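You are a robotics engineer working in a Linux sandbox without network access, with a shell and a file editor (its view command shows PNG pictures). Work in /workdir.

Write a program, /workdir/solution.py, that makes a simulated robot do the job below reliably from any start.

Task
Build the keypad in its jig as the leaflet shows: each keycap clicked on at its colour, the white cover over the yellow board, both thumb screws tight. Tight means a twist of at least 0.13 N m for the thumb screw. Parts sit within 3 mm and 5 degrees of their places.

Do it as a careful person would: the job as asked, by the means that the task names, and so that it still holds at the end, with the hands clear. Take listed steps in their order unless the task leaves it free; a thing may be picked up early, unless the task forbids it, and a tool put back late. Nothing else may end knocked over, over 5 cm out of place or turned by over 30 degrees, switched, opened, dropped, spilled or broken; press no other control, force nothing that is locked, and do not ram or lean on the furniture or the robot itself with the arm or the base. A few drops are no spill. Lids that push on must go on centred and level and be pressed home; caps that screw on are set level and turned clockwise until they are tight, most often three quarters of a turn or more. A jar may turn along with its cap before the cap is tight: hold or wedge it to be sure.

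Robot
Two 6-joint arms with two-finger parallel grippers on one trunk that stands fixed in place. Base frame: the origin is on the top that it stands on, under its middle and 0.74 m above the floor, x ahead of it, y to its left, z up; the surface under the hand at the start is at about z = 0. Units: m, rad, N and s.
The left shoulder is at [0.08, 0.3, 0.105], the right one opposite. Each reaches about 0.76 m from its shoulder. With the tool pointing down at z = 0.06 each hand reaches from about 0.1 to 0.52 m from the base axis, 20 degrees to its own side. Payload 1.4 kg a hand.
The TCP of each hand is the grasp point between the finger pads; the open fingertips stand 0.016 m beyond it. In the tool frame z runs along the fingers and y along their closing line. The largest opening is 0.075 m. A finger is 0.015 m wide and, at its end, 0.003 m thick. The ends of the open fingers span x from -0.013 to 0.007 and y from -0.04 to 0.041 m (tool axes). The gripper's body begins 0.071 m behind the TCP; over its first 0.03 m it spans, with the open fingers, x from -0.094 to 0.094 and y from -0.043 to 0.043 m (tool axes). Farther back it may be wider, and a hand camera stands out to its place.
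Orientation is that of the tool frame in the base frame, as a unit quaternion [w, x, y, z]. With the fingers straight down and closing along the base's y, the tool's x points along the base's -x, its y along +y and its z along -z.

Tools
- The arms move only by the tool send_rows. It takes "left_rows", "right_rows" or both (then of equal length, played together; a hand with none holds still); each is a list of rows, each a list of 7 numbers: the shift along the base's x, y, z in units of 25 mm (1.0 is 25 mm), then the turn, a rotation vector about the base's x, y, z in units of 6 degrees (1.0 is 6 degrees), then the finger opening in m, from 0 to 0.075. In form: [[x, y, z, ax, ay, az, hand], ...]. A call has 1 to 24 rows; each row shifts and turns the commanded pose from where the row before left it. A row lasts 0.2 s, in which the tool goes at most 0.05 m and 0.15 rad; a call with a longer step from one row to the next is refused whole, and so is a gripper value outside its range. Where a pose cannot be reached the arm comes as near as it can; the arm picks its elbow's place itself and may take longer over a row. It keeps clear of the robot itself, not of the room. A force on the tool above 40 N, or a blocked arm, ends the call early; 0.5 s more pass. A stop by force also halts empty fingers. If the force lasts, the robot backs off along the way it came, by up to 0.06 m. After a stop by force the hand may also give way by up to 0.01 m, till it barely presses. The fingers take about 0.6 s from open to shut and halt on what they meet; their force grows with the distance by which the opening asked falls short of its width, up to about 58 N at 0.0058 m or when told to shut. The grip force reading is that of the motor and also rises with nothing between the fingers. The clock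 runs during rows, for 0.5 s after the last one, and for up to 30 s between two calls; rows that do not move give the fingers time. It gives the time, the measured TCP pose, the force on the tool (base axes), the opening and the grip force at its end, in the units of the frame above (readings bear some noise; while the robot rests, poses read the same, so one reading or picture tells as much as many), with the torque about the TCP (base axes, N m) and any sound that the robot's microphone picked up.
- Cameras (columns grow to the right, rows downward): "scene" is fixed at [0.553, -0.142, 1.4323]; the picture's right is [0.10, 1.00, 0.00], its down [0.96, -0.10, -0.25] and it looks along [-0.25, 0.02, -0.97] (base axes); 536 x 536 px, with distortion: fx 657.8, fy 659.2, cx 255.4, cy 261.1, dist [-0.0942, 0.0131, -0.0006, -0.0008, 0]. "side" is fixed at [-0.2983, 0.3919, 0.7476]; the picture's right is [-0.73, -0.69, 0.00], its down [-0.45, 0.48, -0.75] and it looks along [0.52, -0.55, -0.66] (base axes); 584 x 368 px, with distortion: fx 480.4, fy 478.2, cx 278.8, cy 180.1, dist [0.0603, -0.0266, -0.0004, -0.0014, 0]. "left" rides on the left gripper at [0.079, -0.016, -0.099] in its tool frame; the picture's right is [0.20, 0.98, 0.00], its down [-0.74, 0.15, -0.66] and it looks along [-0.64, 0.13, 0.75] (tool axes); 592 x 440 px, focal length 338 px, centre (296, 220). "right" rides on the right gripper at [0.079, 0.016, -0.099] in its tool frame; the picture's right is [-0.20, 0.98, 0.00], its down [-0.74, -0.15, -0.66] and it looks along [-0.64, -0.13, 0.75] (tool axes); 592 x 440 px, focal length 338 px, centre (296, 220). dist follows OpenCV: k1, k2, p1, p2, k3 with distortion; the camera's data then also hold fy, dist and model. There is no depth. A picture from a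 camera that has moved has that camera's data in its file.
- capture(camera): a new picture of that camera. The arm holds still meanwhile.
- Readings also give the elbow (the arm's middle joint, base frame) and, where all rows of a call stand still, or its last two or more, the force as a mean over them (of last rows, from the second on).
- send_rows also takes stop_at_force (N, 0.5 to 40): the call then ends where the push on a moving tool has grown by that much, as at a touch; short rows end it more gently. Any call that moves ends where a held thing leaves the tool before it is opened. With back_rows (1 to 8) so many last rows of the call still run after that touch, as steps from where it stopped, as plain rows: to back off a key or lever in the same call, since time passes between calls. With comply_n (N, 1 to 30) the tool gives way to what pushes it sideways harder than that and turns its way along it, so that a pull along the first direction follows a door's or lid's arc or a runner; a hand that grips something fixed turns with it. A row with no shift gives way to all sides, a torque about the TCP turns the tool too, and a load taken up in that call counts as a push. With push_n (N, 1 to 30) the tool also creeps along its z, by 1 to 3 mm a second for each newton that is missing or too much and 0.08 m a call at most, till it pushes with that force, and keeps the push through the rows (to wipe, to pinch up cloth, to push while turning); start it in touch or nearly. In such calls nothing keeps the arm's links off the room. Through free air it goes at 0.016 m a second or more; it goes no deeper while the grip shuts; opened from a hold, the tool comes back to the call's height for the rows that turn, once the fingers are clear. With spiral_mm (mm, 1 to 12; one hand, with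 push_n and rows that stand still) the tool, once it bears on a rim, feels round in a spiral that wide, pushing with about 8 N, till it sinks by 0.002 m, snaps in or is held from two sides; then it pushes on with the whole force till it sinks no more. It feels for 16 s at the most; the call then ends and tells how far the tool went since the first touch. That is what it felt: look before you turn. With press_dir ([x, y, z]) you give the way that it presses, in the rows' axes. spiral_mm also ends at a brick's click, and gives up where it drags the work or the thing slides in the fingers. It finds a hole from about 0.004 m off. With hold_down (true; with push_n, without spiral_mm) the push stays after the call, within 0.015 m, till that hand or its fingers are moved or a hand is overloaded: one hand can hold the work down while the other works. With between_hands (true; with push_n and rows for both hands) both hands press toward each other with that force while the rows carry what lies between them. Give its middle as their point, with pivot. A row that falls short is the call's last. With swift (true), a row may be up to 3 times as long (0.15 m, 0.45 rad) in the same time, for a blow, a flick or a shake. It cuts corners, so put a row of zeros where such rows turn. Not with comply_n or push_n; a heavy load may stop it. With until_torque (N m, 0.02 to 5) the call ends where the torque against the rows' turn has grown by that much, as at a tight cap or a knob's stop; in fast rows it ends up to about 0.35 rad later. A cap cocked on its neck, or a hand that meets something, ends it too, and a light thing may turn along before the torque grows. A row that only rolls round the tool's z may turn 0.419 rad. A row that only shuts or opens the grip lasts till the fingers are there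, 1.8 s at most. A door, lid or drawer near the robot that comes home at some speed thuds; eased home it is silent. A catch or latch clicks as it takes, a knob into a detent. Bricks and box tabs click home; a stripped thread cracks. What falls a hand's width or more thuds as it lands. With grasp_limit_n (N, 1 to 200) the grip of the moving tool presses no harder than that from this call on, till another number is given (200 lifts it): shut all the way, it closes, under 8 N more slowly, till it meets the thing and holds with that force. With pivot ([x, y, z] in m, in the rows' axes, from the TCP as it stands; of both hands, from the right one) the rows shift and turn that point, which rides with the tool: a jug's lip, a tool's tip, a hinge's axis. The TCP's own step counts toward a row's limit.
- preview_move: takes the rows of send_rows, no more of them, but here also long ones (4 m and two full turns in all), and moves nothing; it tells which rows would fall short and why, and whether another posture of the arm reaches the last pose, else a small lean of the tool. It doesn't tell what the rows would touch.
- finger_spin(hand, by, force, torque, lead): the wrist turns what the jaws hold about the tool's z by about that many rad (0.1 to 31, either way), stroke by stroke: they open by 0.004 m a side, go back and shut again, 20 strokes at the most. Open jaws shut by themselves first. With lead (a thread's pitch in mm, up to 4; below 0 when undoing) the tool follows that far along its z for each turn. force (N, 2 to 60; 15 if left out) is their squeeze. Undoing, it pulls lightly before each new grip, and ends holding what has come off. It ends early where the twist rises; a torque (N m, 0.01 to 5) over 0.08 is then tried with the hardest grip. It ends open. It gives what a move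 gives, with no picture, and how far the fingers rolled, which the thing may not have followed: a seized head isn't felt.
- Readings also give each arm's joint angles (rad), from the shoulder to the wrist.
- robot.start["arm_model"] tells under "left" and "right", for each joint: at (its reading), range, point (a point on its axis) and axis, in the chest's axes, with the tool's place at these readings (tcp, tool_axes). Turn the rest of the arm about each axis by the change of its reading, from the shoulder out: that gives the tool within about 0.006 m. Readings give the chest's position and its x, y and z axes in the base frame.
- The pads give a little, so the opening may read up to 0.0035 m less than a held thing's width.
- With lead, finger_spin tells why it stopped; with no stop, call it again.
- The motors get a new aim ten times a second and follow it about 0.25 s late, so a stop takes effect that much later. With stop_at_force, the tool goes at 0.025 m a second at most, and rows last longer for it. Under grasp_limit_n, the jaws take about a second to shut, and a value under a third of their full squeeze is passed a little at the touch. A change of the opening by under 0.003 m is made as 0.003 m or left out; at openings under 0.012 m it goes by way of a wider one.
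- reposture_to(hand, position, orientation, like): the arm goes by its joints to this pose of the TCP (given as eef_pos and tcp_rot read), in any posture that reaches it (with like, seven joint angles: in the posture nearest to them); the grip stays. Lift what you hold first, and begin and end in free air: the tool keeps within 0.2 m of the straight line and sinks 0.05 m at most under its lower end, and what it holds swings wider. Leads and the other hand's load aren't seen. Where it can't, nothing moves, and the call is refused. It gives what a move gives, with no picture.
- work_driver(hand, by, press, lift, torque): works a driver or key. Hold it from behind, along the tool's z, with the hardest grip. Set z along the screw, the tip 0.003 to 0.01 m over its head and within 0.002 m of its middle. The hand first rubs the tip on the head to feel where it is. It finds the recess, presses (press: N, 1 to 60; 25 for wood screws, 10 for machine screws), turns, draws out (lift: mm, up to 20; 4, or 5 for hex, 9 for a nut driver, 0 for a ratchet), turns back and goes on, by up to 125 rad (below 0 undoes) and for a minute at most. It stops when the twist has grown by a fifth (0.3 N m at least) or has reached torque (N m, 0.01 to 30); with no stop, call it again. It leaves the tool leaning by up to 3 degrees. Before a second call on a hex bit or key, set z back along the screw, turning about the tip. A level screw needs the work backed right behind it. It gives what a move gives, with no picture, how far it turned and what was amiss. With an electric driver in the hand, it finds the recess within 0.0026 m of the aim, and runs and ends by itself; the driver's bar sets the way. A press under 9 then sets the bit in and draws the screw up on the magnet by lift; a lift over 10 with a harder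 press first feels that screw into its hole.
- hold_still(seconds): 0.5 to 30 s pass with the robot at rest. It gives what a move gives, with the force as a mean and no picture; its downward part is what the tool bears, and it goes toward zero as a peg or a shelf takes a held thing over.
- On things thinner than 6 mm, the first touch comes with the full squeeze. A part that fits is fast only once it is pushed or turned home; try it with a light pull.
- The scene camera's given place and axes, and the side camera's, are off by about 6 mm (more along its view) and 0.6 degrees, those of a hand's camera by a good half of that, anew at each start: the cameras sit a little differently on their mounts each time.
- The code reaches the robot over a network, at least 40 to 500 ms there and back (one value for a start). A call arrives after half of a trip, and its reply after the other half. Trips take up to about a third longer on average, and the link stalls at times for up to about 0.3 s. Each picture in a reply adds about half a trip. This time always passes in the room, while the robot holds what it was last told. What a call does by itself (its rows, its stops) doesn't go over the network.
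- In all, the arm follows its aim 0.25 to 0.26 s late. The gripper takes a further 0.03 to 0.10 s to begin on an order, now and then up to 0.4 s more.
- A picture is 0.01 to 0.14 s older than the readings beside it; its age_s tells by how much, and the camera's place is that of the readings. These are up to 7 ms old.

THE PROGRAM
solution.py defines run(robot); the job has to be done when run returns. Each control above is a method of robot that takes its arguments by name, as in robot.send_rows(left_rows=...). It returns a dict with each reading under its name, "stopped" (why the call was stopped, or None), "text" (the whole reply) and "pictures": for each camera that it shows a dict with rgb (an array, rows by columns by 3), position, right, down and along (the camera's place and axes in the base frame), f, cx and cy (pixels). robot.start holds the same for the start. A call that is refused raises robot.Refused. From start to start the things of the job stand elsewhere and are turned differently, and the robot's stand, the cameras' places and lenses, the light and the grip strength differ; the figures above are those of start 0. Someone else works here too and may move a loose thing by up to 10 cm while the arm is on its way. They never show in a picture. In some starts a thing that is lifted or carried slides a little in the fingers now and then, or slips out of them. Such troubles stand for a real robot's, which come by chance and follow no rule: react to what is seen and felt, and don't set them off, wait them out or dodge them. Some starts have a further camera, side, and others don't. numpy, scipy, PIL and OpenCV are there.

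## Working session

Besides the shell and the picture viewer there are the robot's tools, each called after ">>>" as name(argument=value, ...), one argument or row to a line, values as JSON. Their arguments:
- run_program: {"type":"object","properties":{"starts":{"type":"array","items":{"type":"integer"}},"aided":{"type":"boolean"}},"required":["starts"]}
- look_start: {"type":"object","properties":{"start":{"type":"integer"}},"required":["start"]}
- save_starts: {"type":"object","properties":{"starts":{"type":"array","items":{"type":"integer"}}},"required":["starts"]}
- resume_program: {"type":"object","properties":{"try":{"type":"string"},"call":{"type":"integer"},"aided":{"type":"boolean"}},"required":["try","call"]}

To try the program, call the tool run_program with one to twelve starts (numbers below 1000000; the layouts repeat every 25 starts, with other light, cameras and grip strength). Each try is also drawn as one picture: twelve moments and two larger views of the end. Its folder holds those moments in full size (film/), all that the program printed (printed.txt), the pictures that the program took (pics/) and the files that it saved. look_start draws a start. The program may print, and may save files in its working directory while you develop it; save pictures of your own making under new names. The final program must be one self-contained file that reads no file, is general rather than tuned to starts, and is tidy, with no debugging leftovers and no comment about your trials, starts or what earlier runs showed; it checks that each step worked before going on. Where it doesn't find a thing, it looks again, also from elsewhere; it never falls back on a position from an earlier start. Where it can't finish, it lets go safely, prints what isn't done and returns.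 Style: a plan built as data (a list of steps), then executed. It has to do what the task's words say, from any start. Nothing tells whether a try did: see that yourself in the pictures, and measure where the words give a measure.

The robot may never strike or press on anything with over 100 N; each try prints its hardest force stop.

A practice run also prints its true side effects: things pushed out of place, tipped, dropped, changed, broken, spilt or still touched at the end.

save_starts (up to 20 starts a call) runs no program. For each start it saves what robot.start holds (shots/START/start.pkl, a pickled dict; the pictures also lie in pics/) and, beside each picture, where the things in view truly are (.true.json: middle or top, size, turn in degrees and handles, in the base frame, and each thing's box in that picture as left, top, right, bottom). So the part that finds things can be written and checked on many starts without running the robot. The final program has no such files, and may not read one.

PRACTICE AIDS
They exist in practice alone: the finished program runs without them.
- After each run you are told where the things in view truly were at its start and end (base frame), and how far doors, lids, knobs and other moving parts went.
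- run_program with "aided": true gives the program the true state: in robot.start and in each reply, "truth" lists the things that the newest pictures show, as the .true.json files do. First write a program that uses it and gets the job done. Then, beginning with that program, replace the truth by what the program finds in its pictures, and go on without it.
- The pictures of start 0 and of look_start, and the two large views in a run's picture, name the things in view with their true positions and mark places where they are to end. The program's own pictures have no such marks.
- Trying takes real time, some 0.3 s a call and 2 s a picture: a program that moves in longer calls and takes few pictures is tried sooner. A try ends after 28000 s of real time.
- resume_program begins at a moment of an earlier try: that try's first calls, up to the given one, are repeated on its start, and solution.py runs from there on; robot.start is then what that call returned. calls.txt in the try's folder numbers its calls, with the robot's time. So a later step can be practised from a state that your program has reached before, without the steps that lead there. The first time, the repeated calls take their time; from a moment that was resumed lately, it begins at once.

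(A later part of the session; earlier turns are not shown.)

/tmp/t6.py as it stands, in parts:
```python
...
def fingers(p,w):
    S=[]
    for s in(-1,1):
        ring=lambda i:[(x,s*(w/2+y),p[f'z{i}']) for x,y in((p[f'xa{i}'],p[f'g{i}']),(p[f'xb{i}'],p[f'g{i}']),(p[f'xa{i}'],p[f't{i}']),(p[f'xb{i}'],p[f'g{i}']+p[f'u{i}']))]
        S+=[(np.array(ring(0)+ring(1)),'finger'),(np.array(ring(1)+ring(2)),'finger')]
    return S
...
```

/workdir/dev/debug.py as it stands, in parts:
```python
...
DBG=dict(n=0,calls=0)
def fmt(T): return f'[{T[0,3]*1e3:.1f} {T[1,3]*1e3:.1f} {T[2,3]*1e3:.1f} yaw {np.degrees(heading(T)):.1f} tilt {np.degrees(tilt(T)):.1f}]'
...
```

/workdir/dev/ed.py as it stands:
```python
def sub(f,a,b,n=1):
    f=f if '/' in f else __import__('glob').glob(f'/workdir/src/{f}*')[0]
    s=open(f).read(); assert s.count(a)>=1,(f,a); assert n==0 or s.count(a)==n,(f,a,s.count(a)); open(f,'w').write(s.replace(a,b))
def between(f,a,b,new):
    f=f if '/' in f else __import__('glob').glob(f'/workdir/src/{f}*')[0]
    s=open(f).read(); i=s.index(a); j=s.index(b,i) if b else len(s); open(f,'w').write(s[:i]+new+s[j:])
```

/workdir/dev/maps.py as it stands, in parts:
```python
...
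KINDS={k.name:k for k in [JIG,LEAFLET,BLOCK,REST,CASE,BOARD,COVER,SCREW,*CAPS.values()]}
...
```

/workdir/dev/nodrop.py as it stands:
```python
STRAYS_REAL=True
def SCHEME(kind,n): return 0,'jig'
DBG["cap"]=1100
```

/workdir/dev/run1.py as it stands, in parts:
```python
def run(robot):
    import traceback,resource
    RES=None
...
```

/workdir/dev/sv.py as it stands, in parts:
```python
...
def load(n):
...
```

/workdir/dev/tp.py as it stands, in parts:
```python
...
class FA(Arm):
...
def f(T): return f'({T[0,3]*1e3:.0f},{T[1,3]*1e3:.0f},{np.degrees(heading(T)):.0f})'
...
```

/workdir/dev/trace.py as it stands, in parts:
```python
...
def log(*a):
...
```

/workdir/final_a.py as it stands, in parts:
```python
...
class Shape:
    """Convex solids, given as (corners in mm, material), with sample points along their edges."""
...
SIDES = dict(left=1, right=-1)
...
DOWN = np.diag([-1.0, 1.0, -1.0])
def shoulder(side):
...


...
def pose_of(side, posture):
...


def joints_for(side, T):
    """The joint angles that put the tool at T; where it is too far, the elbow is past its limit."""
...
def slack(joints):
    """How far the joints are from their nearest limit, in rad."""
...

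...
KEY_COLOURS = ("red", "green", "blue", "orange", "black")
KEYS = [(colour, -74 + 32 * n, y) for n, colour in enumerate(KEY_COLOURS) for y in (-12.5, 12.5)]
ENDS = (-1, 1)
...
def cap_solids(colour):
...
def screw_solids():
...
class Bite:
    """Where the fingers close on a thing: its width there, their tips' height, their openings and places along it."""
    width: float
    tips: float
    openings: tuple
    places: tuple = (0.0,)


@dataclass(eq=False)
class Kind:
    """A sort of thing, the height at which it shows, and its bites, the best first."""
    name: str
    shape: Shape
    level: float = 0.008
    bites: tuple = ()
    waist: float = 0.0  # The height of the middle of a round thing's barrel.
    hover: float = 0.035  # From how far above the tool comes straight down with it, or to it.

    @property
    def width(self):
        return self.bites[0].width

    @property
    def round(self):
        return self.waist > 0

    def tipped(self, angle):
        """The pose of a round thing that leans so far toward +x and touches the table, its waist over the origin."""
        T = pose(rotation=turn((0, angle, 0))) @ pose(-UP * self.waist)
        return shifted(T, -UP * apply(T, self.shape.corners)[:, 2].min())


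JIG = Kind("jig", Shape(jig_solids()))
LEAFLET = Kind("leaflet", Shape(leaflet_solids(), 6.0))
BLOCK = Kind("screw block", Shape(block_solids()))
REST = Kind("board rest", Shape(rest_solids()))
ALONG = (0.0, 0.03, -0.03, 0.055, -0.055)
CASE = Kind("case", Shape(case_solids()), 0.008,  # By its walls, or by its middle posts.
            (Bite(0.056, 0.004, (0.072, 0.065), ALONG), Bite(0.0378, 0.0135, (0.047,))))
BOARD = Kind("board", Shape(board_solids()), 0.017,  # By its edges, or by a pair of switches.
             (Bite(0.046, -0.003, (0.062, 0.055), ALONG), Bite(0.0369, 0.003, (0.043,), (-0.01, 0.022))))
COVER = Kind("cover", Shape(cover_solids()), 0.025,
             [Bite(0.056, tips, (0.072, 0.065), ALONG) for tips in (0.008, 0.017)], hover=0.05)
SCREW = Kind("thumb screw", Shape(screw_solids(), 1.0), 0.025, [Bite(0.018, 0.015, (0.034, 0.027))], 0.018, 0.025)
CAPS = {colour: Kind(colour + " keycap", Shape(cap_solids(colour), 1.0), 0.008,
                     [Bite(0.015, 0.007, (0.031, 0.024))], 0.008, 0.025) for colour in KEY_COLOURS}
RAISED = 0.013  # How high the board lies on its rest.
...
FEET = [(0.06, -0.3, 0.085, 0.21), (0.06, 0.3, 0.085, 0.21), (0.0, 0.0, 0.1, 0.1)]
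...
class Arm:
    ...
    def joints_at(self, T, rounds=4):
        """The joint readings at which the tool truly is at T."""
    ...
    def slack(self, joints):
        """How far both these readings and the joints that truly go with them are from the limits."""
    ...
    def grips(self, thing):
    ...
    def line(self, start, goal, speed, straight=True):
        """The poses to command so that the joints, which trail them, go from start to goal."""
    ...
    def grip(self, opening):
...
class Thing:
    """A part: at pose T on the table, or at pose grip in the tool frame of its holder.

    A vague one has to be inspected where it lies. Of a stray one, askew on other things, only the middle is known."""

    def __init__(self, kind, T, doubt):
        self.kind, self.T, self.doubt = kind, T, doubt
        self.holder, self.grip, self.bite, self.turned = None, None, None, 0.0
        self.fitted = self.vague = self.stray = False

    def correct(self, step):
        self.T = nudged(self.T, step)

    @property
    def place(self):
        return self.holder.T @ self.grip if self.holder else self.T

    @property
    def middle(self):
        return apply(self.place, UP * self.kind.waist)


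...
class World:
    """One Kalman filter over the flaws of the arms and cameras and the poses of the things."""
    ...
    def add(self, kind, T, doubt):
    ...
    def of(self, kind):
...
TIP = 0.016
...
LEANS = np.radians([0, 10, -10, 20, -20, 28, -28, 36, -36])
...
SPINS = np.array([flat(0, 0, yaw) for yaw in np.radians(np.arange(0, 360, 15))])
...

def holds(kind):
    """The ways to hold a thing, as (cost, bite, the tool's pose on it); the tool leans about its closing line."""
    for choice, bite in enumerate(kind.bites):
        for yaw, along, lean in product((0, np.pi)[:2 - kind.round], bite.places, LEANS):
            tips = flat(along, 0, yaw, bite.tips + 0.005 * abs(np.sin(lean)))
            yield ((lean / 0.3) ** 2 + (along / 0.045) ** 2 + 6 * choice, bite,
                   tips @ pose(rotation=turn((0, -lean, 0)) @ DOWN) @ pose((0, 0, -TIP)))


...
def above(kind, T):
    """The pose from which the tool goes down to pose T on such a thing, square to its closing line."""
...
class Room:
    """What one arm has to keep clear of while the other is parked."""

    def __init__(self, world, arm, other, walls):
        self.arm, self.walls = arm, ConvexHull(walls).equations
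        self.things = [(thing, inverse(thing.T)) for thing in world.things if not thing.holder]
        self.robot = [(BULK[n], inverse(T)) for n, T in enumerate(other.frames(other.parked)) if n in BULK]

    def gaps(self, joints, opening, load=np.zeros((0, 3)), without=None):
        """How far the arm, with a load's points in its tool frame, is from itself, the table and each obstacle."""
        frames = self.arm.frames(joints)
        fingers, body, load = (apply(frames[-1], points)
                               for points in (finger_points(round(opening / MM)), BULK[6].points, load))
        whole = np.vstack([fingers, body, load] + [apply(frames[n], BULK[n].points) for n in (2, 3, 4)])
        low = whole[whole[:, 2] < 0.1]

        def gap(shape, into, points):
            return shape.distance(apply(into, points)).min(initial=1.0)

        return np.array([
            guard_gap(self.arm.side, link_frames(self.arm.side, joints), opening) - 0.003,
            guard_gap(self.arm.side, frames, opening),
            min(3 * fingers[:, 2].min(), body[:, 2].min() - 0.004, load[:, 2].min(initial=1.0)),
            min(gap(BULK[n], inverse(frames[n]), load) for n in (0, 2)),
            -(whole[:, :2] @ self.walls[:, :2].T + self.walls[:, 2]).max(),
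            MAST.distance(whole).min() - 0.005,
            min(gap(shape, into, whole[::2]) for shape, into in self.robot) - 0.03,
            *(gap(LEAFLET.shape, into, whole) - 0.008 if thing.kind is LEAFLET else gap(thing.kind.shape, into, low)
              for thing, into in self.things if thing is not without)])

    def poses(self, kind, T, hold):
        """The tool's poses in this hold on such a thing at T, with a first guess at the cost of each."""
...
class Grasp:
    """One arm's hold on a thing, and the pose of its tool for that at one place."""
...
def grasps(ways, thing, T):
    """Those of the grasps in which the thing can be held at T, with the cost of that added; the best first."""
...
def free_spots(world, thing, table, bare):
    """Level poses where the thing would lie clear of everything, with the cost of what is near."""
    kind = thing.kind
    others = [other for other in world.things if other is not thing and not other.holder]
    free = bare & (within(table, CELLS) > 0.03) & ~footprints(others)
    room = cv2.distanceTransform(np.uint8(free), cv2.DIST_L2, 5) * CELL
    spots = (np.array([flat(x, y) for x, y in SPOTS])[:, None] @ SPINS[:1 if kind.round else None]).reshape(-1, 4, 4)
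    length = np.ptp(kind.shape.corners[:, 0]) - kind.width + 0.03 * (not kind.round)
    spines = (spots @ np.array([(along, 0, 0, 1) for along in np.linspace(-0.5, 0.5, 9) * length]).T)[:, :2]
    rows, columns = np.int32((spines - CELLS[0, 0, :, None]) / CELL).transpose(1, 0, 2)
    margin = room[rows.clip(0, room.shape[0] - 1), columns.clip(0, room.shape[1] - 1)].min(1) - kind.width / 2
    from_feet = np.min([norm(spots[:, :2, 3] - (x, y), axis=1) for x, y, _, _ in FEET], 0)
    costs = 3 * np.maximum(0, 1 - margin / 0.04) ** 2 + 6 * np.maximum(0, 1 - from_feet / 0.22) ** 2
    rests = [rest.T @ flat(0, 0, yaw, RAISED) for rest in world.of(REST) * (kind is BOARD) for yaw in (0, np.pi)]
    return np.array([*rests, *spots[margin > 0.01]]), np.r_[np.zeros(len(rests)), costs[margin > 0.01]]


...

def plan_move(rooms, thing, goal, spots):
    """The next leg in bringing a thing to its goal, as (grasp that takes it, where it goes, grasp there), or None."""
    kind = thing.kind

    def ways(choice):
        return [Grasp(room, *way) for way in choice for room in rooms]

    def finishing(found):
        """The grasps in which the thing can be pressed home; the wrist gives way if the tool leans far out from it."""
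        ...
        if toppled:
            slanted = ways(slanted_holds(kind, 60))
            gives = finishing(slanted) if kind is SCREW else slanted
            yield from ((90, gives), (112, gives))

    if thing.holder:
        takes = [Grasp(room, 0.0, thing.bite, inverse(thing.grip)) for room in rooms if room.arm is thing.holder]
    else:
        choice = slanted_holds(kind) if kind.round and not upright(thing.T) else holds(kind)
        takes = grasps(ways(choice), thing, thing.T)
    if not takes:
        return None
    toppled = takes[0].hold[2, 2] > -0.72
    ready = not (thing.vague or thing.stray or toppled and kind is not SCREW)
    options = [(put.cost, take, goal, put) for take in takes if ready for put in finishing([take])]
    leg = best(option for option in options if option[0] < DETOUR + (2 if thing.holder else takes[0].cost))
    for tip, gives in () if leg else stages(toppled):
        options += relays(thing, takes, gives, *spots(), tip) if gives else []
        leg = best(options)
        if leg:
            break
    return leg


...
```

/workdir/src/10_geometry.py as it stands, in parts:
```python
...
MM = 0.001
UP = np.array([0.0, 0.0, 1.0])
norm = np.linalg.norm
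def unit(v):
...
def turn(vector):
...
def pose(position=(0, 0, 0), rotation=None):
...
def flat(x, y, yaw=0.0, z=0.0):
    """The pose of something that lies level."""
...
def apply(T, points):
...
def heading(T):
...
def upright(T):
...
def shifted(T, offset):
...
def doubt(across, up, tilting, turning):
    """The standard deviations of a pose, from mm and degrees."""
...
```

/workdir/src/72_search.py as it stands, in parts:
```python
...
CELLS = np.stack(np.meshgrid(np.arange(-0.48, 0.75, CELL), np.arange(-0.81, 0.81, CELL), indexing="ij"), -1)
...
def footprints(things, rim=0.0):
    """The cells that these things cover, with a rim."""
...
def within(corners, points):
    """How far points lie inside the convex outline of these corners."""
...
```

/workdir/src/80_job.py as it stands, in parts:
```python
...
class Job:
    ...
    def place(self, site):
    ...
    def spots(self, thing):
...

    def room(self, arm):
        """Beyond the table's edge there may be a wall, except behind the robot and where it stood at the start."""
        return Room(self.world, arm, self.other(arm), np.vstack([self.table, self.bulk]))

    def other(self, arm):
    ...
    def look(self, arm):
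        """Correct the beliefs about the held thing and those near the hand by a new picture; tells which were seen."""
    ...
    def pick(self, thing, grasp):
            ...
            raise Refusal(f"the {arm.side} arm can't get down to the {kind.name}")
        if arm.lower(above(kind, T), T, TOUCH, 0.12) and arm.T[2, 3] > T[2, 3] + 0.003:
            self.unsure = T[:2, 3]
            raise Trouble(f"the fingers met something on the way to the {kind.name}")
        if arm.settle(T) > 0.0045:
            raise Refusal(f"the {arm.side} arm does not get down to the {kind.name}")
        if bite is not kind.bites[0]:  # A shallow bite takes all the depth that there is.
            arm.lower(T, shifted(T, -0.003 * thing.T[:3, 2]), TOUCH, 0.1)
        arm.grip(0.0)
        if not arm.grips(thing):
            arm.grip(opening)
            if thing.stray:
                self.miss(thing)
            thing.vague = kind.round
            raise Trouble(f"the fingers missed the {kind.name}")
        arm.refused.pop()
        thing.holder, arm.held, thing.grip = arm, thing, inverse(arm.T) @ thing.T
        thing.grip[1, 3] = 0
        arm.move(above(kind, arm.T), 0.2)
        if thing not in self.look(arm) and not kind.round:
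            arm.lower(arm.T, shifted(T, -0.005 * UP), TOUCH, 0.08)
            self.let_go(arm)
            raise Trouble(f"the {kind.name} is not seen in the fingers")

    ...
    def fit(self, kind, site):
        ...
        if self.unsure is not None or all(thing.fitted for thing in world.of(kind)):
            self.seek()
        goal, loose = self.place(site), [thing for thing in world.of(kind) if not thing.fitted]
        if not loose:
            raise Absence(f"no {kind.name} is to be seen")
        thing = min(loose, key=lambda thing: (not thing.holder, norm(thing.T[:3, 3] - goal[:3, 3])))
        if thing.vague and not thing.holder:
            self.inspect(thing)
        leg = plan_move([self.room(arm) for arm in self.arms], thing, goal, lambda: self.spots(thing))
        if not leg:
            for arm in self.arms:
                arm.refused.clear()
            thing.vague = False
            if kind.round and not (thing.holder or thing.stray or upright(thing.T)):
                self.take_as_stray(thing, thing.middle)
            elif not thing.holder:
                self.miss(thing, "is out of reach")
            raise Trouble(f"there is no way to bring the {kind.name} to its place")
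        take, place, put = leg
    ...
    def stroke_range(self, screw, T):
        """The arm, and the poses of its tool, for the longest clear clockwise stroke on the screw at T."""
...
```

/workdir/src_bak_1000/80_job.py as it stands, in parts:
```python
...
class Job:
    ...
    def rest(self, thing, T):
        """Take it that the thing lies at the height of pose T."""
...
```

```bash
cd /workdir/dev; cat > syn.py <<'E'
src=open('/workdir/dev/tp.py').read(); exec(src.split('for n in [int')[0])
W={n:pickle.load(open(f'/workdir/dev/worlds/{n+25}.pkl','rb')) for n in range(25) if n!=16}
def jig(n): return [T for k,T in W[n][0] if k=='jig'][0]
def make(seed):
    rng=np.random.default_rng(seed); n=rng.choice(list(W)); th,err,bare,table=W[n]; J=jig(n)
    peers=[m for m in W if abs(jig(m)[1,3]-J[1,3])<0.06]
    arms=[FA(h,err[h]) for h in SIDES]; w=World([]); w.add(JIG,J,doubt(1,1,1,1))
    base=np.zeros(bare.shape,bool)
    for x,y,l,wd in FEET[:2]: base|=(abs(CELLS-(x,y))<(0.055,0.115)).all(-1)
    base|=norm(CELLS,axis=-1)<0.06
    for name in ['leaflet','screw block','case','board','cover']+[c+' keycap' for c,_,_ in KEYS]+['thumb screw']*2:
        for _ in range(200):
            m=rng.choice(peers); c=[T for k,T in W[m][0] if k==name or 'keycap' in k and 'keycap' in name]
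            T=c[rng.integers(len(c))]
            if name=='thumb screw' and T[2,3]>0.002:
                T=w.of(BLOCK)[0].T@flat(.022*(1 if w.of(SCREW) else -1),0,0,.004); t=w.add(SCREW,T,doubt(1,1,1,1)); break
            p=T[:2,3]-jig(m)[:2,3]+J[:2,3]+rng.uniform(-.015,.015,2)*(name!='leaflet')
            yaw=rng.uniform(0,6.283) if name=='cover' else heading(T)+rng.uniform(-.15,.15)*(name!='leaflet')
            t=Thing(KINDS[name],flat(*p,yaw,T[2,3]),None); fp=footprints([t])
            if not (fp&(base|footprints(w.things,0.012))).any() and (name=='leaflet' or within(table,CELLS[fp]).min()>0.01):
                w.add(t.kind,t.T,doubt(1,1,1,1)); break
        else: return make(seed+100000)
    w.add(REST,shifted(w.of(BOARD)[0].T,-UP*0.013),doubt(1,1,1,1))
    walls=np.vstack([table,[(-.25,.3),(-.25,-.3)]]); bare=(within(table,CELLS)>0)&~base
    for a,o in (arms,arms[::-1]):
        for sw in range(50,-1,-10):
            a.parked=a.joints=joints_for(a.side,pose_of(a.side,(np.radians(sw)*SIDES[a.side],.19,.15,np.pi,0,0)))
            if Room(w,a,o,walls).gaps(a.parked,0.03).min()>0.012: break
    return w,arms,walls,table,bare
def why(rooms,t,T):
    out=[]
    for room in rooms:
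        res=[]
        for c,bite,hold in holds(t.kind):
            for S in (SPINS if t.kind.round else SPINS[:1]):
                X=T@S@hold; q=joints_for(room.arm.side,np.array([X,above(t.kind,X)]))
                if slack(q).min()<0.035: continue
                g=np.minimum(*(room.gaps(e,min(bite.openings),without=t) for e in q)); i=g.argmin()
                res.append((round(g.min()*1e3),['guard','guard','table','load','wall','pole','other'][i] if i<7 else [x for x,_ in room.things if x is not t][i-7].kind.name))
        out.append(f'{room.arm.side[0]}{len(res)}{max(res,default="")}')
    return ' '.join(out)
def play(seed):
    w,arms,walls,table,bare=make(seed); out=[]; done=set(); legs=0; t0=time.time()
    steps=[(CASE,JIG,flat(0,0,0,.008)),(BOARD,CASE,flat(0,0,0,.018))]+[(CAPS[c],BOARD,flat(x*MM,y*MM,0,.0056)) for c,x,y in KEYS]+[(COVER,CASE,flat(0,0,0,.012))]+[(SCREW,COVER,flat(.106*e,0,0,.0165)) for e in ENDS]
    for kind,base,at in steps:
        goal=w.of(base)[0].T@at; t=min([t for t in w.of(kind) if t not in done],key=lambda t:norm(t.T[:3,3]-goal[:3,3]))
        for leg in range(4):
            rooms=[Room(w,a,o,walls) for a,o in (arms,arms[::-1])]
            r=plan_move(rooms,t,goal,lambda:free_spots(w,t,table,bare)); legs+=1
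            if not r: out.append(f'FAIL {kind.name}{f(t.T)} leg{leg} take {why(rooms,t,t.T)} put {why(rooms,t,goal)}'); break
            t.T=r[1]
            if r[1] is goal: break
        else: out.append('LOOP '+kind.name)
        t.T=goal; done.add(t)
    J=Job.__new__(Job); J.world,J.arms,J.table,J.bulk=w,arms,table,walls
    for t in w.of(SCREW):
        try: J.stroke_range(t,shifted(t.T,-UP*.0015))
        except Trouble: out.append('NOSTROKE')
    print(seed,f'{time.time()-t0:.0f}s legs {legs} lea{f(w.of(LEAFLET)[0].T)}',*out,flush=True)
if __name__=='__main__':
    for seed in range(int(sys.argv[1]),int(sys.argv[2])) if len(sys.argv)==3 else map(int,sys.argv[2:]): play(seed)
E
(timeout 1500 python3 syn.py 0 50 > /tmp/s1.txt 2>&1 &) ; (timeout 1500 python3 syn.py 50 100 > /tmp/s2.txt 2>&1 &); sleep 560; wc -l /tmp/s1.txt /tmp/s2.txt; grep -h "FAIL\|LOOP\|NOSTR\|Error" /tmp/s1.txt /tmp/s2.txt | cut -c1-260
```

```text
  26 /tmp/s1.txt
  24 /tmp/s2.txt
  50 total
58 21s legs 16 lea(511,254,-88) FAIL cover(529,520,176) leg0 take l26(-28, 'leaflet') r0 put l131(12, 'orange keycap') r16(10, 'case')
```

```bash
sleep 540; wc -l /tmp/s1.txt /tmp/s2.txt | tail -1; grep -h "FAIL\|LOOP\|NOSTR\|Error" /tmp/s1.txt /tmp/s2.txt | cut -c1-260; awk '{print $4}' /tmp/s1.txt /tmp/s2.txt | sort -n | uniq -c | tr '\n' ';'
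```

```text
 100 total
46 22s legs 18 lea(546,98,-94) FAIL cover(516,525,-57) leg0 take l0 r0 put l131(12, 'orange keycap') r16(10, 'case')
58 21s legs 16 lea(511,254,-88) FAIL cover(529,520,176) leg0 take l26(-28, 'leaflet') r0 put l131(12, 'orange keycap') r16(10, 'case')
86 27s legs 19 lea(561,91,-98) FAIL black keycap(468,-140,3) leg0 take l4(-38, 'leaflet') r94(5, 'leaflet') put l118(5, 'orange keycap') r41(2, 'black keycap') FAIL thumb screw(511,-152,-4) leg0 take l0 r70(7, 'leaflet') put l108(10, 'cover') r71(10, 'leaflet'
     19 15;     15 16;     25 17;     24 18;     13 19;      4 20;
```

```bash
cd /workdir/dev; cat > s86.py <<'E'
exec(open('syn.py').read().split("if __name__")[0])
np.set_printoptions(precision=0,suppress=True,linewidth=200)
w,arms,walls,table,bare=make(86)
t=min(w.things,key=lambda t:norm(t.T[:2,3]-(.468,-.14)))
rooms=[Room(w,a,o,walls) for a,o in (arms,arms[::-1])]
takes=grasps([Grasp(r,*h) for h in holds(t.kind) for r in rooms],t,t.T)
print(len(takes),[g(x,t.T) for x in takes], [f(x.T) for x in w.things if norm(x.T[:2,3]-t.T[:2,3])<.1])
print(why(rooms,t,t.T))
for c,bite,hold in holds(t.kind):
    r=rooms[1]; P,G=r.poses(t.kind,t.T,hold); row=[]
    for X,gs in zip(P,G):
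        if gs<5:
            q=[r.arm.joints_at(e,2) for e in (X,above(t.kind,X))]
            gp=np.minimum(*(r.gaps(e,.024,without=t) for e in q)); row.append((round(gp.min()*1e3),int(gp.argmin()),round(min(map(slack,q)),2)))
    print(round(c,1),max(row,default=0))
print(np.degrees(arms[1].error[:,3:]).round(1).tolist(),(arms[1].error[:,:3]*1e3).round(1).tolist())
E
python3 s86.py
```

```text
0 [] ['(385,-90,83)', '(416,-221,-1)', '(468,-140,3)', '(511,-152,-4)']
l4(-38, 'leaflet') r94(4, 'green keycap')
0.0 (-16, 8, np.float64(0.21))
0.3 (-33, 8, np.float64(0.13))
0.3 (-12, 8, np.float64(0.22))
1.4 (-29, 8, np.float64(0.63))
1.4 (-11, 8, np.float64(-0.02))
2.7 (-19, 8, np.float64(0.84))
2.7 (-11, 8, np.float64(0.19))
4.4 (-5, 8, np.float64(0.91))
4.4 (-2, 8, np.float64(0.13))
[[-0.5, -0.3, -0.1], [0.0, -0.1, 0.0], [0.1, -0.1, -0.0], [-0.0, 0.3, 0.0], [-0.6, 0.0, -0.0], [-0.0, 0.0, -0.8], [-0.0, 0.1, -0.0], [0.0, 0.0, -0.0]] [[-7.4, -6.0, 0.5], [0.0, -0.0, 0.0], [0.0, -0.0, 0.1], [-0.0, -0.0, 0.0], [-0.0, -0.0, -0.0], [-0.0, -0.0, -0.0], [-0.1, -0.0, -0.0], [0.0, -0.1, 0.0]]
```

```bash
cd /workdir/dev; cp -r ../src ../src_final_a; cat > _e.py <<'E'
from ed import *
sub('50','''    """Where the fingers close on a thing: its width there, their tips' height, their openings and places along it."""
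    width: float
    tips: float
    openings: tuple
    places: tuple = (0.0,)
''','''    """Where the fingers close on a thing: its width there, their tips' height, their openings and places along it."""
    width: float
    tips: float
    openings: tuple
    places: tuple = (0.0,)
    rolls: tuple = (0.0,)  # How far the closing line may be off level.
''')
sub('50','''    hover: float = 0.035  # From how far above the tool comes straight down with it, or to it.
''','''    hover: float = 0.035  # From how far above the tool comes straight down with it, or to it.
    makeshifts: tuple = ()  # Bites that only serve to bring it within better reach.
''')
sub('50','''             [Bite(0.056, tips, (0.072, 0.065), ALONG) for tips in (0.008, 0.017)], hover=0.05)
SCREW = Kind("thumb screw", Shape(screw_solids(), 1.0), 0.025, [Bite(0.018, 0.015, (0.034, 0.027))], 0.018, 0.025)
CAPS = {colour: Kind(colour + " keycap", Shape(cap_solids(colour), 1.0), 0.008,
                     [Bite(0.015, 0.007, (0.031, 0.024))], 0.008, 0.025) for colour in KEY_COLOURS}''',
'''             tuple(Bite(0.056, tips, (0.072, 0.065), ALONG) for tips in (0.008, 0.017)), hover=0.05,
             makeshifts=(Bite(0.056, 0.009, (0.07,), (0.0, 0.05, -0.05, 0.095, -0.095), (0.0, 0.16, -0.16)),))
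SCREW = Kind("thumb screw", Shape(screw_solids(), 1.0), 0.025, (Bite(0.018, 0.015, (0.034, 0.027)),), 0.018, 0.025)
CAPS = {colour: Kind(colour + " keycap", Shape(cap_solids(colour), 1.0), 0.008,
                     (Bite(0.015, 0.007, (0.031, 0.024)),), 0.008, 0.025) for colour in KEY_COLOURS}''')
sub('74','''def holds(kind):
    """The ways to hold a thing, as (cost, bite, the tool's pose on it); the tool leans about its closing line."""
    for choice, bite in enumerate(kind.bites):
        for yaw, along, lean in product((0, np.pi)[:2 - kind.round], bite.places, LEANS):
            tips = flat(along, 0, yaw, bite.tips + 0.005 * abs(np.sin(lean)))
            yield ((lean / 0.3) ** 2 + (along / 0.045) ** 2 + 6 * choice, bite,
                   tips @ pose(rotation=turn((0, -lean, 0)) @ DOWN) @ pose((0, 0, -TIP)))
''','''def holds(kind, bold=False):
    """The ways to hold a thing, as (cost, bite, the tool's pose on it); the tool leans about its closing line."""
    for choice, bite in enumerate(kind.bites + kind.makeshifts * bold):
        for yaw, along, lean, roll in product((0, np.pi)[:2 - kind.round], bite.places, LEANS, bite.rolls):
            tips = flat(along, 0, yaw, bite.tips + 0.005 * abs(np.sin(lean)))
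            yield ((lean / 0.3) ** 2 + (along / 0.045) ** 2 + (roll / 0.1) ** 2 + 6 * choice, bite,
                   tips @ pose(rotation=turn((roll, 0, 0)) @ turn((0, -lean, 0)) @ DOWN) @ pose((0, 0, -TIP)))
''')
sub('74','''    """What one arm has to keep clear of while the other is parked."""

    def __init__(self, world, arm, other, walls):
        self.arm, self.walls = arm, ConvexHull(walls).equations
''','''    """What one arm has to keep clear of while the other is parked; a bold arm gives the leaflet no extra berth."""

    def __init__(self, world, arm, other, walls, bold=False):
        self.arm, self.walls, self.berth = arm, ConvexHull(walls).equations, 0.0 if bold else 0.008
''')
sub('74','''            *(gap(LEAFLET.shape, into, whole) - 0.008 if thing.kind is LEAFLET else gap(thing.kind.shape, into, low)''',
'''            *(gap(LEAFLET.shape, into, whole) - self.berth if thing.kind is LEAFLET else gap(thing.kind.shape, into, low)''')
sub('74','''def plan_move(rooms, thing, goal, spots):''','''def plan_move(rooms, thing, goal, spots, bold=False):''')
sub('74','''upright(thing.T) else holds(kind)
''','''upright(thing.T) else holds(kind, bold)
''')
sub('74','''    options = [(put.cost, take, goal, put) for take in takes if ready for put in finishing([take])]
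''','''    options = [(put.cost, take, goal, put) for take in takes if ready and take.bite in kind.bites
               for put in finishing([take])]
''')
sub('80','''    def room(self, arm):
''','''    def room(self, arm, bold=False):
''')
sub('80','''np.vstack([self.table, self.bulk]))
''','''np.vstack([self.table, self.bulk]), bold)
''')
sub('80','''        leg = plan_move([self.room(arm) for arm in self.arms], thing, goal, lambda: self.spots(thing))
        if not leg:
''','''        for bold in (False, True):
            leg = plan_move([self.room(arm, bold) for arm in self.arms], thing, goal, lambda: self.spots(thing), bold)
            if leg:
                break
        else:
''')
sub('80','''        arm.grip(0.0)
        if not arm.grips(thing):
''','''        thing.stray |= bite in kind.makeshifts
        arm.grip(0.0)
        if not arm.grips(thing):
''')
sub('80','''        if thing not in self.look(arm) and not kind.round:
            arm.lower''','''        if thing not in self.look(arm) and not (kind.round or thing.stray):
            arm.lower''')
sub('70','''    A vague one has to be inspected where it lies. Of a stray one, askew on other things, only the middle is known."""''',
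'''    A vague one has to be inspected where it lies. A stray one is askew, on other things or in the fingers."""''')
E
python3 _e.py; awk 'length>120 {print FILENAME": "$0}' ../src/*.py
python3 - <<'E'
s=open('syn.py').read()
s=s.replace("r=plan_move(rooms,t,goal,lambda:free_spots(w,t,table,bare)); legs+=1","""r=plan_move(rooms,t,goal,lambda:free_spots(w,t,table,bare)); legs+=1
            if not r:
                t1=time.time(); r=plan_move([Room(w,a,o,walls,True) for a,o in (arms,arms[::-1])],t,goal,lambda:free_spots(w,t,table,bare),True)
                if r: out.append(f'BOLD {kind.name}{f(t.T)} {g(r[0],t.T)} roll {r[0].hold[2,1]:.2f} to {f(r[1])} {time.time()-t1:.0f}s')""")
open('syn.py','w').write(s)
E
(python3 syn.py x 46 > /tmp/s1.txt 2>&1 &); python3 syn.py x 58 86 2>&1 | cut -c1-400; cut -c1-400 /tmp/s1.txt
```

```text
../src/74_planner.py:             *(gap(LEAFLET.shape, into, whole) - self.berth if thing.kind is LEAFLET else gap(thing.kind.shape, into, low)
58 25s legs 17 lea(511,254,-88) BOLD cover(529,520,176) L c19.8 l-20 o50 roll -0.16 to (220,-30,120) 3s
86 29s legs 19 lea(561,91,-98) BOLD black keycap(468,-140,3) R c6.1 l-36 o-0 roll 0.00 to (340,113,-90) 3s BOLD thumb screw(511,-152,-4) R c4.8 l36 o0 roll 0.00 to (327,61,-90) 1s
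Traceback (most recent call last):
  File "/workdir/dev/syn.py", line 64, in <module>
    for seed in range(int(sys.argv[1]),int(sys.argv[2])) if len(sys.argv)==3 else map(int,sys.argv[2:]): play(seed)
                      ~~~^^^^^^^^^^^^^
ValueError: invalid literal for int() with base 10: 'x'
```

```bash
cd /workdir/dev; cat > _e.py <<'E'
from ed import *
sub('74','''            *(gap(LEAFLET.shape, into, whole) - self.berth if thing.kind is LEAFLET else gap(thing.kind.shape, into, low)
              for thing, into in self.things if thing is not without)])''','''            *(gap(LEAFLET.shape, into, whole) - self.berth if thing.kind is LEAFLET
              else gap(thing.kind.shape, into, low) for thing, into in self.things if thing is not without)])''')
sub('74','''    rests = [rest.T @ flat(0, 0, yaw, RAISED)''','''    if thing.stray and not kind.round:  # A makeshift grip is not one to go far with.
        costs += 12 * norm(spots[:, :2, 3] - thing.place[:2, 3], axis=1)
    rests = [rest.T @ flat(0, 0, yaw, RAISED)''')
E
python3 _e.py; python3 syn.py x 46 46 2>&1 | head -1 | cut -c1-300
cat > force.py <<'E'
# ---- dev only: force a makeshift grip on the cover
_holds,_plan=holds,plan_move
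def plan_move(rooms,thing,goal,spots,bold=False):
    global holds
    if thing.kind is COVER and not thing.holder and not DBG.get('forced'):
        DBG['forced']=True
        tang=abs(unit(thing.T[:2,3]-shoulder('left')[:2])@thing.T[:2,0])<0.8
        def holds(kind,bold=False):
            return (h for h in _holds(kind,bold) if not bold or h[1] in kind.makeshifts and (abs(h[2][2,1])>0.1 if tang else abs(apply(h[2],(0,0,TIP))[0])>0.09))
        try: leg=_plan(rooms,thing,goal,spots,True)
        finally: holds=_holds
        log('FORCED','roll' if tang else 'end',leg and (leg[0].hold.round(3).tolist(),fmt(leg[1])))
        if leg: return leg
    return _plan(rooms,thing,goal,spots,bold)
E
sed "s/SKIP=()/SKIP=('keycap','thumb')/" run1.py > run_c.py; grep -n "plan_move" trace.py drop.py; cd ..; dev/mk.sh dev/debug.py dev/trace.py dev/nodrop.py dev/drop.py dev/force.py dev/run_c.py
```

```text
46 29s legs 19 lea(546,98,-94) BOLD cover(516,525,-57) L c15.0 l0 o-0 roll 0.16 to (220,-60,-75) 3s
```

>>> run_program(
  starts=[523,620,509,613,515,518],
  aided=true,
)

```text
start 523: the program ran to its end; ended at 181 s after 86 calls; force stops 0; side effects: none; picture: runs/047_start523/film.png
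truly, at the start (base frame, m): grey keypad case middle [0.192, 0.177, 0.016], turned 97.0 degrees; yellow keypad board middle [0.229, 0.493, 0.019], turned -100.0 degrees; white keypad cover middle [0.509, 0.482, 0.011], turned -59.0 degrees; red keycap middle [0.181, -0.257, 0.008], turned -173.0 degrees; red keycap middle [0.288, -0.041, 0.008], turned 8.0 degrees; green keycap middle [0.164, -0.053, 0.008], turned -122.0 degrees; green keycap middle [0.242, -0.051, 0.008], turned -39.0 degrees; blue keycap middle [0.401, -0.288, 0.008], turned 86.0 degrees; blue keycap middle [0.146, -0.162, 0.008], turned 54.0 degrees; orange keycap middle [0.201, 0.009, 0.008], turned -122.0 degrees; orange keycap middle [0.238, -0.313, 0.008], turned 41.0 degrees; black keycap middle [0.29, -0.077, 0.008], turned 114.0 degrees; black keycap middle [0.245, -0.128, 0.008], turned -131.0 degrees; thumb screw middle [0.38, -0.023, 0.017], turned -85.0 degrees; thumb screw middle [0.396, -0.139, 0.013], turned -27.0 degrees; leaflet middle [0.538, 0.089, 0.133], turned -95.0 degrees
truly, at the end (base frame, m): grey keypad case middle [0.335, 0.164, 0.024], turned -90.0 degrees; yellow keypad board middle [0.335, 0.17, 0.032], turned -90.0 degrees; white keypad cover middle [0.502, 0.479, 0.011], turned -59.0 degrees; red keycap middle [0.181, -0.257, 0.008], turned -173.0 degrees; red keycap middle [0.288, -0.041, 0.008], turned 8.0 degrees; green keycap middle [0.164, -0.053, 0.008], turned -122.0 degrees; green keycap middle [0.242, -0.051, 0.008], turned -39.0 degrees; blue keycap middle [0.401, -0.288, 0.008], turned 86.0 degrees; blue keycap middle [0.146, -0.162, 0.008], turned 54.0 degrees; orange keycap middle [0.201, 0.009, 0.008], turned -122.0 degrees; orange keycap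 middle [0.238, -0.313, 0.008], turned 41.0 degrees; black keycap middle [0.29, -0.077, 0.008], turned 114.0 degrees; black keycap middle [0.245, -0.128, 0.008], turned -131.0 degrees; thumb screw middle [0.38, -0.023, 0.017], turned -85.0 degrees; thumb screw middle [0.396, -0.139, 0.013], turned -27.0 degrees; board rest middle [0.23, 0.493, 0.007], turned -100.0 degrees
Trouble: there is no way to bring the cover to its place
Trouble: there is no way to bring the cover to its place
Trouble: there is no way to bring the cover to its place
Trouble: there is no way to bring the cover to its place
Trouble: there is no way to bring the cover to its place
Trouble: there is no way to bring the cover to its place
Trouble: there is no way to bring the cover to its place
Trouble: there is no way to bring the cover to its place
Trouble: there is no way to bring the cover to its place
FAILED put on the cover
calls 86 cpu 56 MB 178

start 620: the program ran to its end; ended at 189 s after 120 calls; force stops 0; side effects: none; picture: runs/047_start620/film.png
truly, at the start (base frame, m): grey keypad case middle [0.166, 0.139, 0.016], turned -92.0 degrees; yellow keypad board middle [0.171, 0.484, 0.019], turned -102.0 degrees; white keypad cover middle [0.462, 0.573, 0.011], turned -73.0 degrees; red keycap middle [0.134, -0.101, 0.008], turned -123.0 degrees; red keycap middle [0.248, 0.044, 0.008], turned -143.0 degrees; green keycap middle [0.293, -0.086, 0.008], turned 89.0 degrees; green keycap middle [0.335, 0.006, 0.008], turned -68.0 degrees; blue keycap middle [0.434, -0.185, 0.008], turned 23.0 degrees; blue keycap middle [0.336, -0.133, 0.008], turned -122.0 degrees; orange keycap middle [0.444, -0.058, 0.008], turned -70.0 degrees; orange keycap middle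 [0.361, -0.207, 0.008], turned -12.0 degrees; black keycap middle [0.296, -0.045, 0.008], turned -114.0 degrees; black keycap middle [0.408, -0.243, 0.008], turned 99.0 degrees; thumb screw middle [0.418, 0.01, 0.013], turned 124.0 degrees; thumb screw middle [0.51, -0.162, 0.013], turned -77.0 degrees; leaflet middle [0.567, 0.192, 0.133], turned -83.0 degrees
truly, at the end (base frame, m): grey keypad case middle [0.335, 0.163, 0.024], turned -90.0 degrees; yellow keypad board middle [0.335, 0.169, 0.032], turned -90.0 degrees; white keypad cover middle [0.335, 0.169, 0.031], turned -90.0 degrees; red keycap middle [0.134, -0.101, 0.008], turned -123.0 degrees; red keycap middle [0.248, 0.044, 0.008], turned -143.0 degrees; green keycap middle [0.293, -0.086, 0.008], turned 89.0 degrees; green keycap middle [0.335, 0.006, 0.008], turned -68.0 degrees; blue keycap middle [0.434, -0.185, 0.008], turned 23.0 degrees; blue keycap middle [0.336, -0.133, 0.008], turned -122.0 degrees; orange keycap middle [0.444, -0.058, 0.008], turned -70.0 degrees; orange keycap middle [0.361, -0.207, 0.008], turned -12.0 degrees; black keycap middle [0.296, -0.045, 0.008], turned -114.0 degrees; black keycap middle [0.408, -0.243, 0.008], turned 99.0 degrees; thumb screw middle [0.418, 0.01, 0.013], turned 124.0 degrees; thumb screw middle [0.51, -0.162, 0.013], turned -77.0 degrees; board rest middle [0.171, 0.484, 0.007], turned -102.0 degrees
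calls 120 cpu 34 MB 182

start 509: the program ran to its end; ended at 236 s after 128 calls; force stops 0; side effects: none; picture: runs/047_start509/film.png
truly, at the start (base frame, m): grey keypad case middle [0.194, 0.182, 0.016], turned 107.0 degrees; yellow keypad board middle [0.207, 0.515, 0.019], turned -59.0 degrees; white keypad cover middle [0.526, 0.533, 0.011], turned -149.0 degrees; red keycap middle [0.156, -0.128, 0.008], turned -21.0 degrees; red keycap middle [0.251, 0.007, 0.008], turned -132.0 degrees; green keycap middle [0.164, -0.019, 0.008], turned 58.0 degrees; green keycap middle [0.192, -0.083, 0.008], turned -130.0 degrees; blue keycap middle [0.195, -0.219, 0.008], turned -109.0 degrees; blue keycap middle [0.287, -0.19, 0.008], turned 13.0 degrees; orange keycap middle [0.445, -0.076, 0.008], turned 43.0 degrees; orange keycap middle [0.224, -0.181, 0.008], turned -6.0 degrees; black keycap middle [0.34, -0.089, 0.008], turned 124.0 degrees; black keycap middle [0.407, -0.23, 0.008], turned 10.0 degrees; thumb screw middle [0.336, -0.031, 0.013], turned 175.0 degrees; thumb screw middle [0.542, -0.09, 0.013], turned -131.0 degrees; leaflet middle [0.509, 0.188, 0.133], turned -87.0 degrees
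truly, at the end (base frame, m): grey keypad case middle [0.335, 0.164, 0.024], turned -90.0 degrees; yellow keypad board middle [0.334, 0.17, 0.032], turned -90.0 degrees; white keypad cover middle [0.334, 0.17, 0.031], turned -90.0 degrees; red keycap middle [0.156, -0.128, 0.008], turned -21.0 degrees; red keycap middle [0.251, 0.007, 0.008], turned -132.0 degrees; green keycap middle [0.164, -0.019, 0.008], turned 58.0 degrees; green keycap middle [0.192, -0.083, 0.008], turned -130.0 degrees; blue keycap middle [0.195, -0.219, 0.008], turned -109.0 degrees; blue keycap middle [0.287, -0.19, 0.008], turned 13.0 degrees; orange keycap middle [0.445, -0.076, 0.008], turned 43.0 degrees; orange keycap middle [0.224, -0.181, 0.008], turned -6.0 degrees; black keycap middle [0.34, -0.089, 0.008], turned 124.0 degrees; black keycap middle [0.407, -0.23, 0.008], turned 10.0 degrees; thumb screw middle [0.336, -0.031, 0.013], turned 175.0 degrees; thumb screw middle [0.542, -0.09, 0.013], turned -131.0 degrees; board rest middle [0.207, 0.515, 0.007], turned -59.0 degrees
calls 128 cpu 35 MB 174

start 613: the program ran to its end; ended at 219 s after 138 calls; force stops 0; side effects: none; picture: runs/047_start613/film.png
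truly, at the start (base frame, m): grey keypad case middle [0.219, 0.215, 0.016], turned -78.0 degrees; yellow keypad board middle [0.182, 0.496, 0.019], turned -67.0 degrees; white keypad cover middle [0.468, 0.428, 0.011], turned -12.0 degrees; red keycap middle [0.115, -0.081, 0.008], turned -154.0 degrees; red keycap middle [0.357, -0.03, 0.008], turned -70.0 degrees; green keycap middle [0.251, -0.014, 0.008], turned 179.0 degrees; green keycap middle [0.19, -0.039, 0.008], turned -88.0 degrees; blue keycap middle [0.25, -0.209, 0.008], turned -177.0 degrees; blue keycap middle [0.335, -0.143, 0.008], turned -85.0 degrees; orange keycap middle [0.212, -0.003, 0.008], turned 60.0 degrees; orange keycap middle [0.239, -0.262, 0.008], turned -51.0 degrees; black keycap middle [0.291, -0.085, 0.008], turned -56.0 degrees; black keycap middle [0.438, -0.207, 0.008], turned -58.0 degrees; thumb screw middle [0.409, -0.061, 0.017], turned -75.0 degrees; thumb screw middle [0.421, -0.104, 0.017], turned -75.0 degrees; screw block middle [0.415, -0.082, 0.007], turned -75.0 degrees
truly, at the end (base frame, m): grey keypad case middle [0.335, 0.163, 0.024], turned -90.0 degrees; yellow keypad board middle [0.334, 0.17, 0.032], turned -90.0 degrees; white keypad cover middle [0.335, 0.17, 0.031], turned -90.0 degrees; red keycap middle [0.115, -0.081, 0.008], turned -154.0 degrees; red keycap middle [0.357, -0.03, 0.008], turned -70.0 degrees; green keycap middle [0.251, -0.014, 0.008], turned 179.0 degrees; green keycap middle [0.19, -0.039, 0.008], turned -88.0 degrees; blue keycap middle [0.25, -0.209, 0.008], turned -177.0 degrees; blue keycap middle [0.335, -0.143, 0.008], turned -85.0 degrees; orange keycap middle [0.212, -0.003, 0.008], turned 60.0 degrees; orange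 keycap middle [0.239, -0.262, 0.008], turned -51.0 degrees; black keycap middle [0.291, -0.085, 0.008], turned -56.0 degrees; black keycap middle [0.438, -0.207, 0.008], turned -58.0 degrees; thumb screw middle [0.409, -0.061, 0.017], turned -75.0 degrees; thumb screw middle [0.421, -0.104, 0.017], turned -75.0 degrees; board rest middle [0.182, 0.496, 0.007], turned -67.0 degrees
Trouble: the case slipped out of the fingers
calls 138 cpu 43 MB 195

start 515: the program ran to its end; ended at 174 s after 85 calls; force stops 0; side effects: none; picture: runs/047_start515/film.png
truly, at the start (base frame, m): grey keypad case middle [0.114, 0.08, 0.016], turned 100.0 degrees; yellow keypad board middle [0.281, 0.322, 0.019], turned -117.0 degrees; white keypad cover middle [0.408, 0.397, 0.011], turned -88.0 degrees; red keycap middle [0.25, -0.233, 0.008], turned -161.0 degrees; red keycap middle [0.221, 0.032, 0.008], turned -153.0 degrees; green keycap middle [0.257, 0.111, 0.008], turned -40.0 degrees; green keycap middle [0.417, -0.154, 0.008], turned 150.0 degrees; blue keycap middle [0.501, -0.225, 0.008], turned -7.0 degrees; blue keycap middle [0.064, -0.138, 0.008], turned -12.0 degrees; orange keycap middle [0.405, -0.052, 0.008], turned -70.0 degrees; orange keycap middle [0.173, -0.183, 0.008], turned -164.0 degrees; black keycap middle [0.182, -0.129, 0.008], turned 165.0 degrees; black keycap middle [0.232, -0.136, 0.008], turned -115.0 degrees; thumb screw middle [0.474, -0.049, 0.017], turned -106.0 degrees; thumb screw middle [0.462, -0.092, 0.017], turned -106.0 degrees; board rest middle [0.281, 0.322, 0.007], turned -117.0 degrees
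truly, at the end (base frame, m): grey keypad case middle [0.335, 0.114, 0.024], turned -90.0 degrees; yellow keypad board middle [0.335, 0.12, 0.032], turned -90.0 degrees; white keypad cover middle [0.398, 0.396, 0.011], turned -88.0 degrees; red keycap middle [0.25, -0.233, 0.008], turned -161.0 degrees; red keycap middle [0.221, 0.032, 0.008], turned -153.0 degrees; green keycap middle [0.257, 0.111, 0.008], turned -40.0 degrees; green keycap middle [0.417, -0.154, 0.008], turned 150.0 degrees; blue keycap middle [0.501, -0.225, 0.008], turned -7.0 degrees; blue keycap middle [0.064, -0.138, 0.008], turned -12.0 degrees; orange keycap middle [0.405, -0.052, 0.008], turned -70.0 degrees; orange keycap middle [0.173, -0.183, 0.008], turned -164.0 degrees; black keycap middle [0.182, -0.129, 0.008], turned 165.0 degrees; black keycap middle [0.232, -0.136, 0.008], turned -115.0 degrees; thumb screw middle [0.474, -0.049, 0.017], turned -106.0 degrees; thumb screw middle [0.462, -0.092, 0.017], turned -106.0 degrees; board rest middle [0.281, 0.322, 0.007], turned -117.0 degrees
Trouble: there is no way to bring the cover to its place
Trouble: there is no way to bring the cover to its place
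Trouble: there is no way to bring the cover to its place
Trouble: there is no way to bring the cover to its place
Trouble: there is no way to bring the cover to its place
Trouble: there is no way to bring the cover to its place
Trouble: there is no way to bring the cover to its place
Trouble: there is no way to bring the cover to its place
Trouble: there is no way to bring the cover to its place
FAILED put on the cover
calls 85 cpu 69 MB 180

start 518: the program ran to its end; ended at 186 s after 120 calls; force stops 0; side effects: none; picture: runs/047_start518/film.png
truly, at the start (base frame, m): grey keypad case middle [0.176, -0.106, 0.016], turned -54.0 degrees; yellow keypad board middle [0.222, 0.172, 0.019], turned -52.0 degrees; white keypad cover middle [0.47, 0.161, 0.011], turned -97.0 degrees; red keycap middle [0.142, -0.417, 0.008], turned -72.0 degrees; red keycap middle [0.357, -0.327, 0.008], turned 118.0 degrees; green keycap middle [0.125, -0.26, 0.008], turned 54.0 degrees; green keycap middle [0.277, -0.441, 0.008], turned -119.0 degrees; blue keycap middle [0.143, -0.489, 0.008], turned -112.0 degrees; blue keycap middle [0.174, -0.302, 0.008], turned 80.0 degrees; orange keycap middle [0.258, -0.307, 0.008], turned -71.0 degrees; orange keycap middle [0.096, -0.466, 0.008], turned -137.0 degrees; black keycap middle [0.308, -0.371, 0.008], turned 113.0 degrees; black keycap middle [0.326, -0.492, 0.008], turned -120.0 degrees; thumb screw middle [0.265, -0.356, 0.013], turned 110.0 degrees; thumb screw middle [0.37, -0.483, 0.013], turned 51.0 degrees; board rest middle [0.222, 0.172, 0.007], turned -52.0 degrees
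truly, at the end (base frame, m): grey keypad case middle [0.335, -0.137, 0.024], turned -90.0 degrees; yellow keypad board middle [0.334, -0.131, 0.032], turned -90.0 degrees; white keypad cover middle [0.334, -0.131, 0.031], turned -90.0 degrees; red keycap middle [0.142, -0.417, 0.008], turned -72.0 degrees; red keycap middle [0.357, -0.327, 0.008], turned 118.0 degrees; green keycap middle [0.125, -0.26, 0.008], turned 54.0 degrees; green keycap middle [0.277, -0.441, 0.008], turned -119.0 degrees; blue keycap middle [0.143, -0.489, 0.008], turned -112.0 degrees; blue keycap middle [0.174, -0.302, 0.008], turned 80.0 degrees; orange keycap middle [0.258, -0.307, 0.008], turned -71.0 degrees; orange keycap middle [0.096, -0.466, 0.008], turned -137.0 degrees; black keycap middle [0.308, -0.371, 0.008], turned 113.0 degrees; black keycap middle [0.326, -0.492, 0.008], turned -120.0 degrees; thumb screw middle [0.265, -0.356, 0.013], turned 110.0 degrees; thumb screw middle [0.37, -0.483, 0.013], turned 51.0 degrees; screw block middle [0.385, -0.4, 0.007], turned -90.0 degrees
calls 120 cpu 39 MB 177
```

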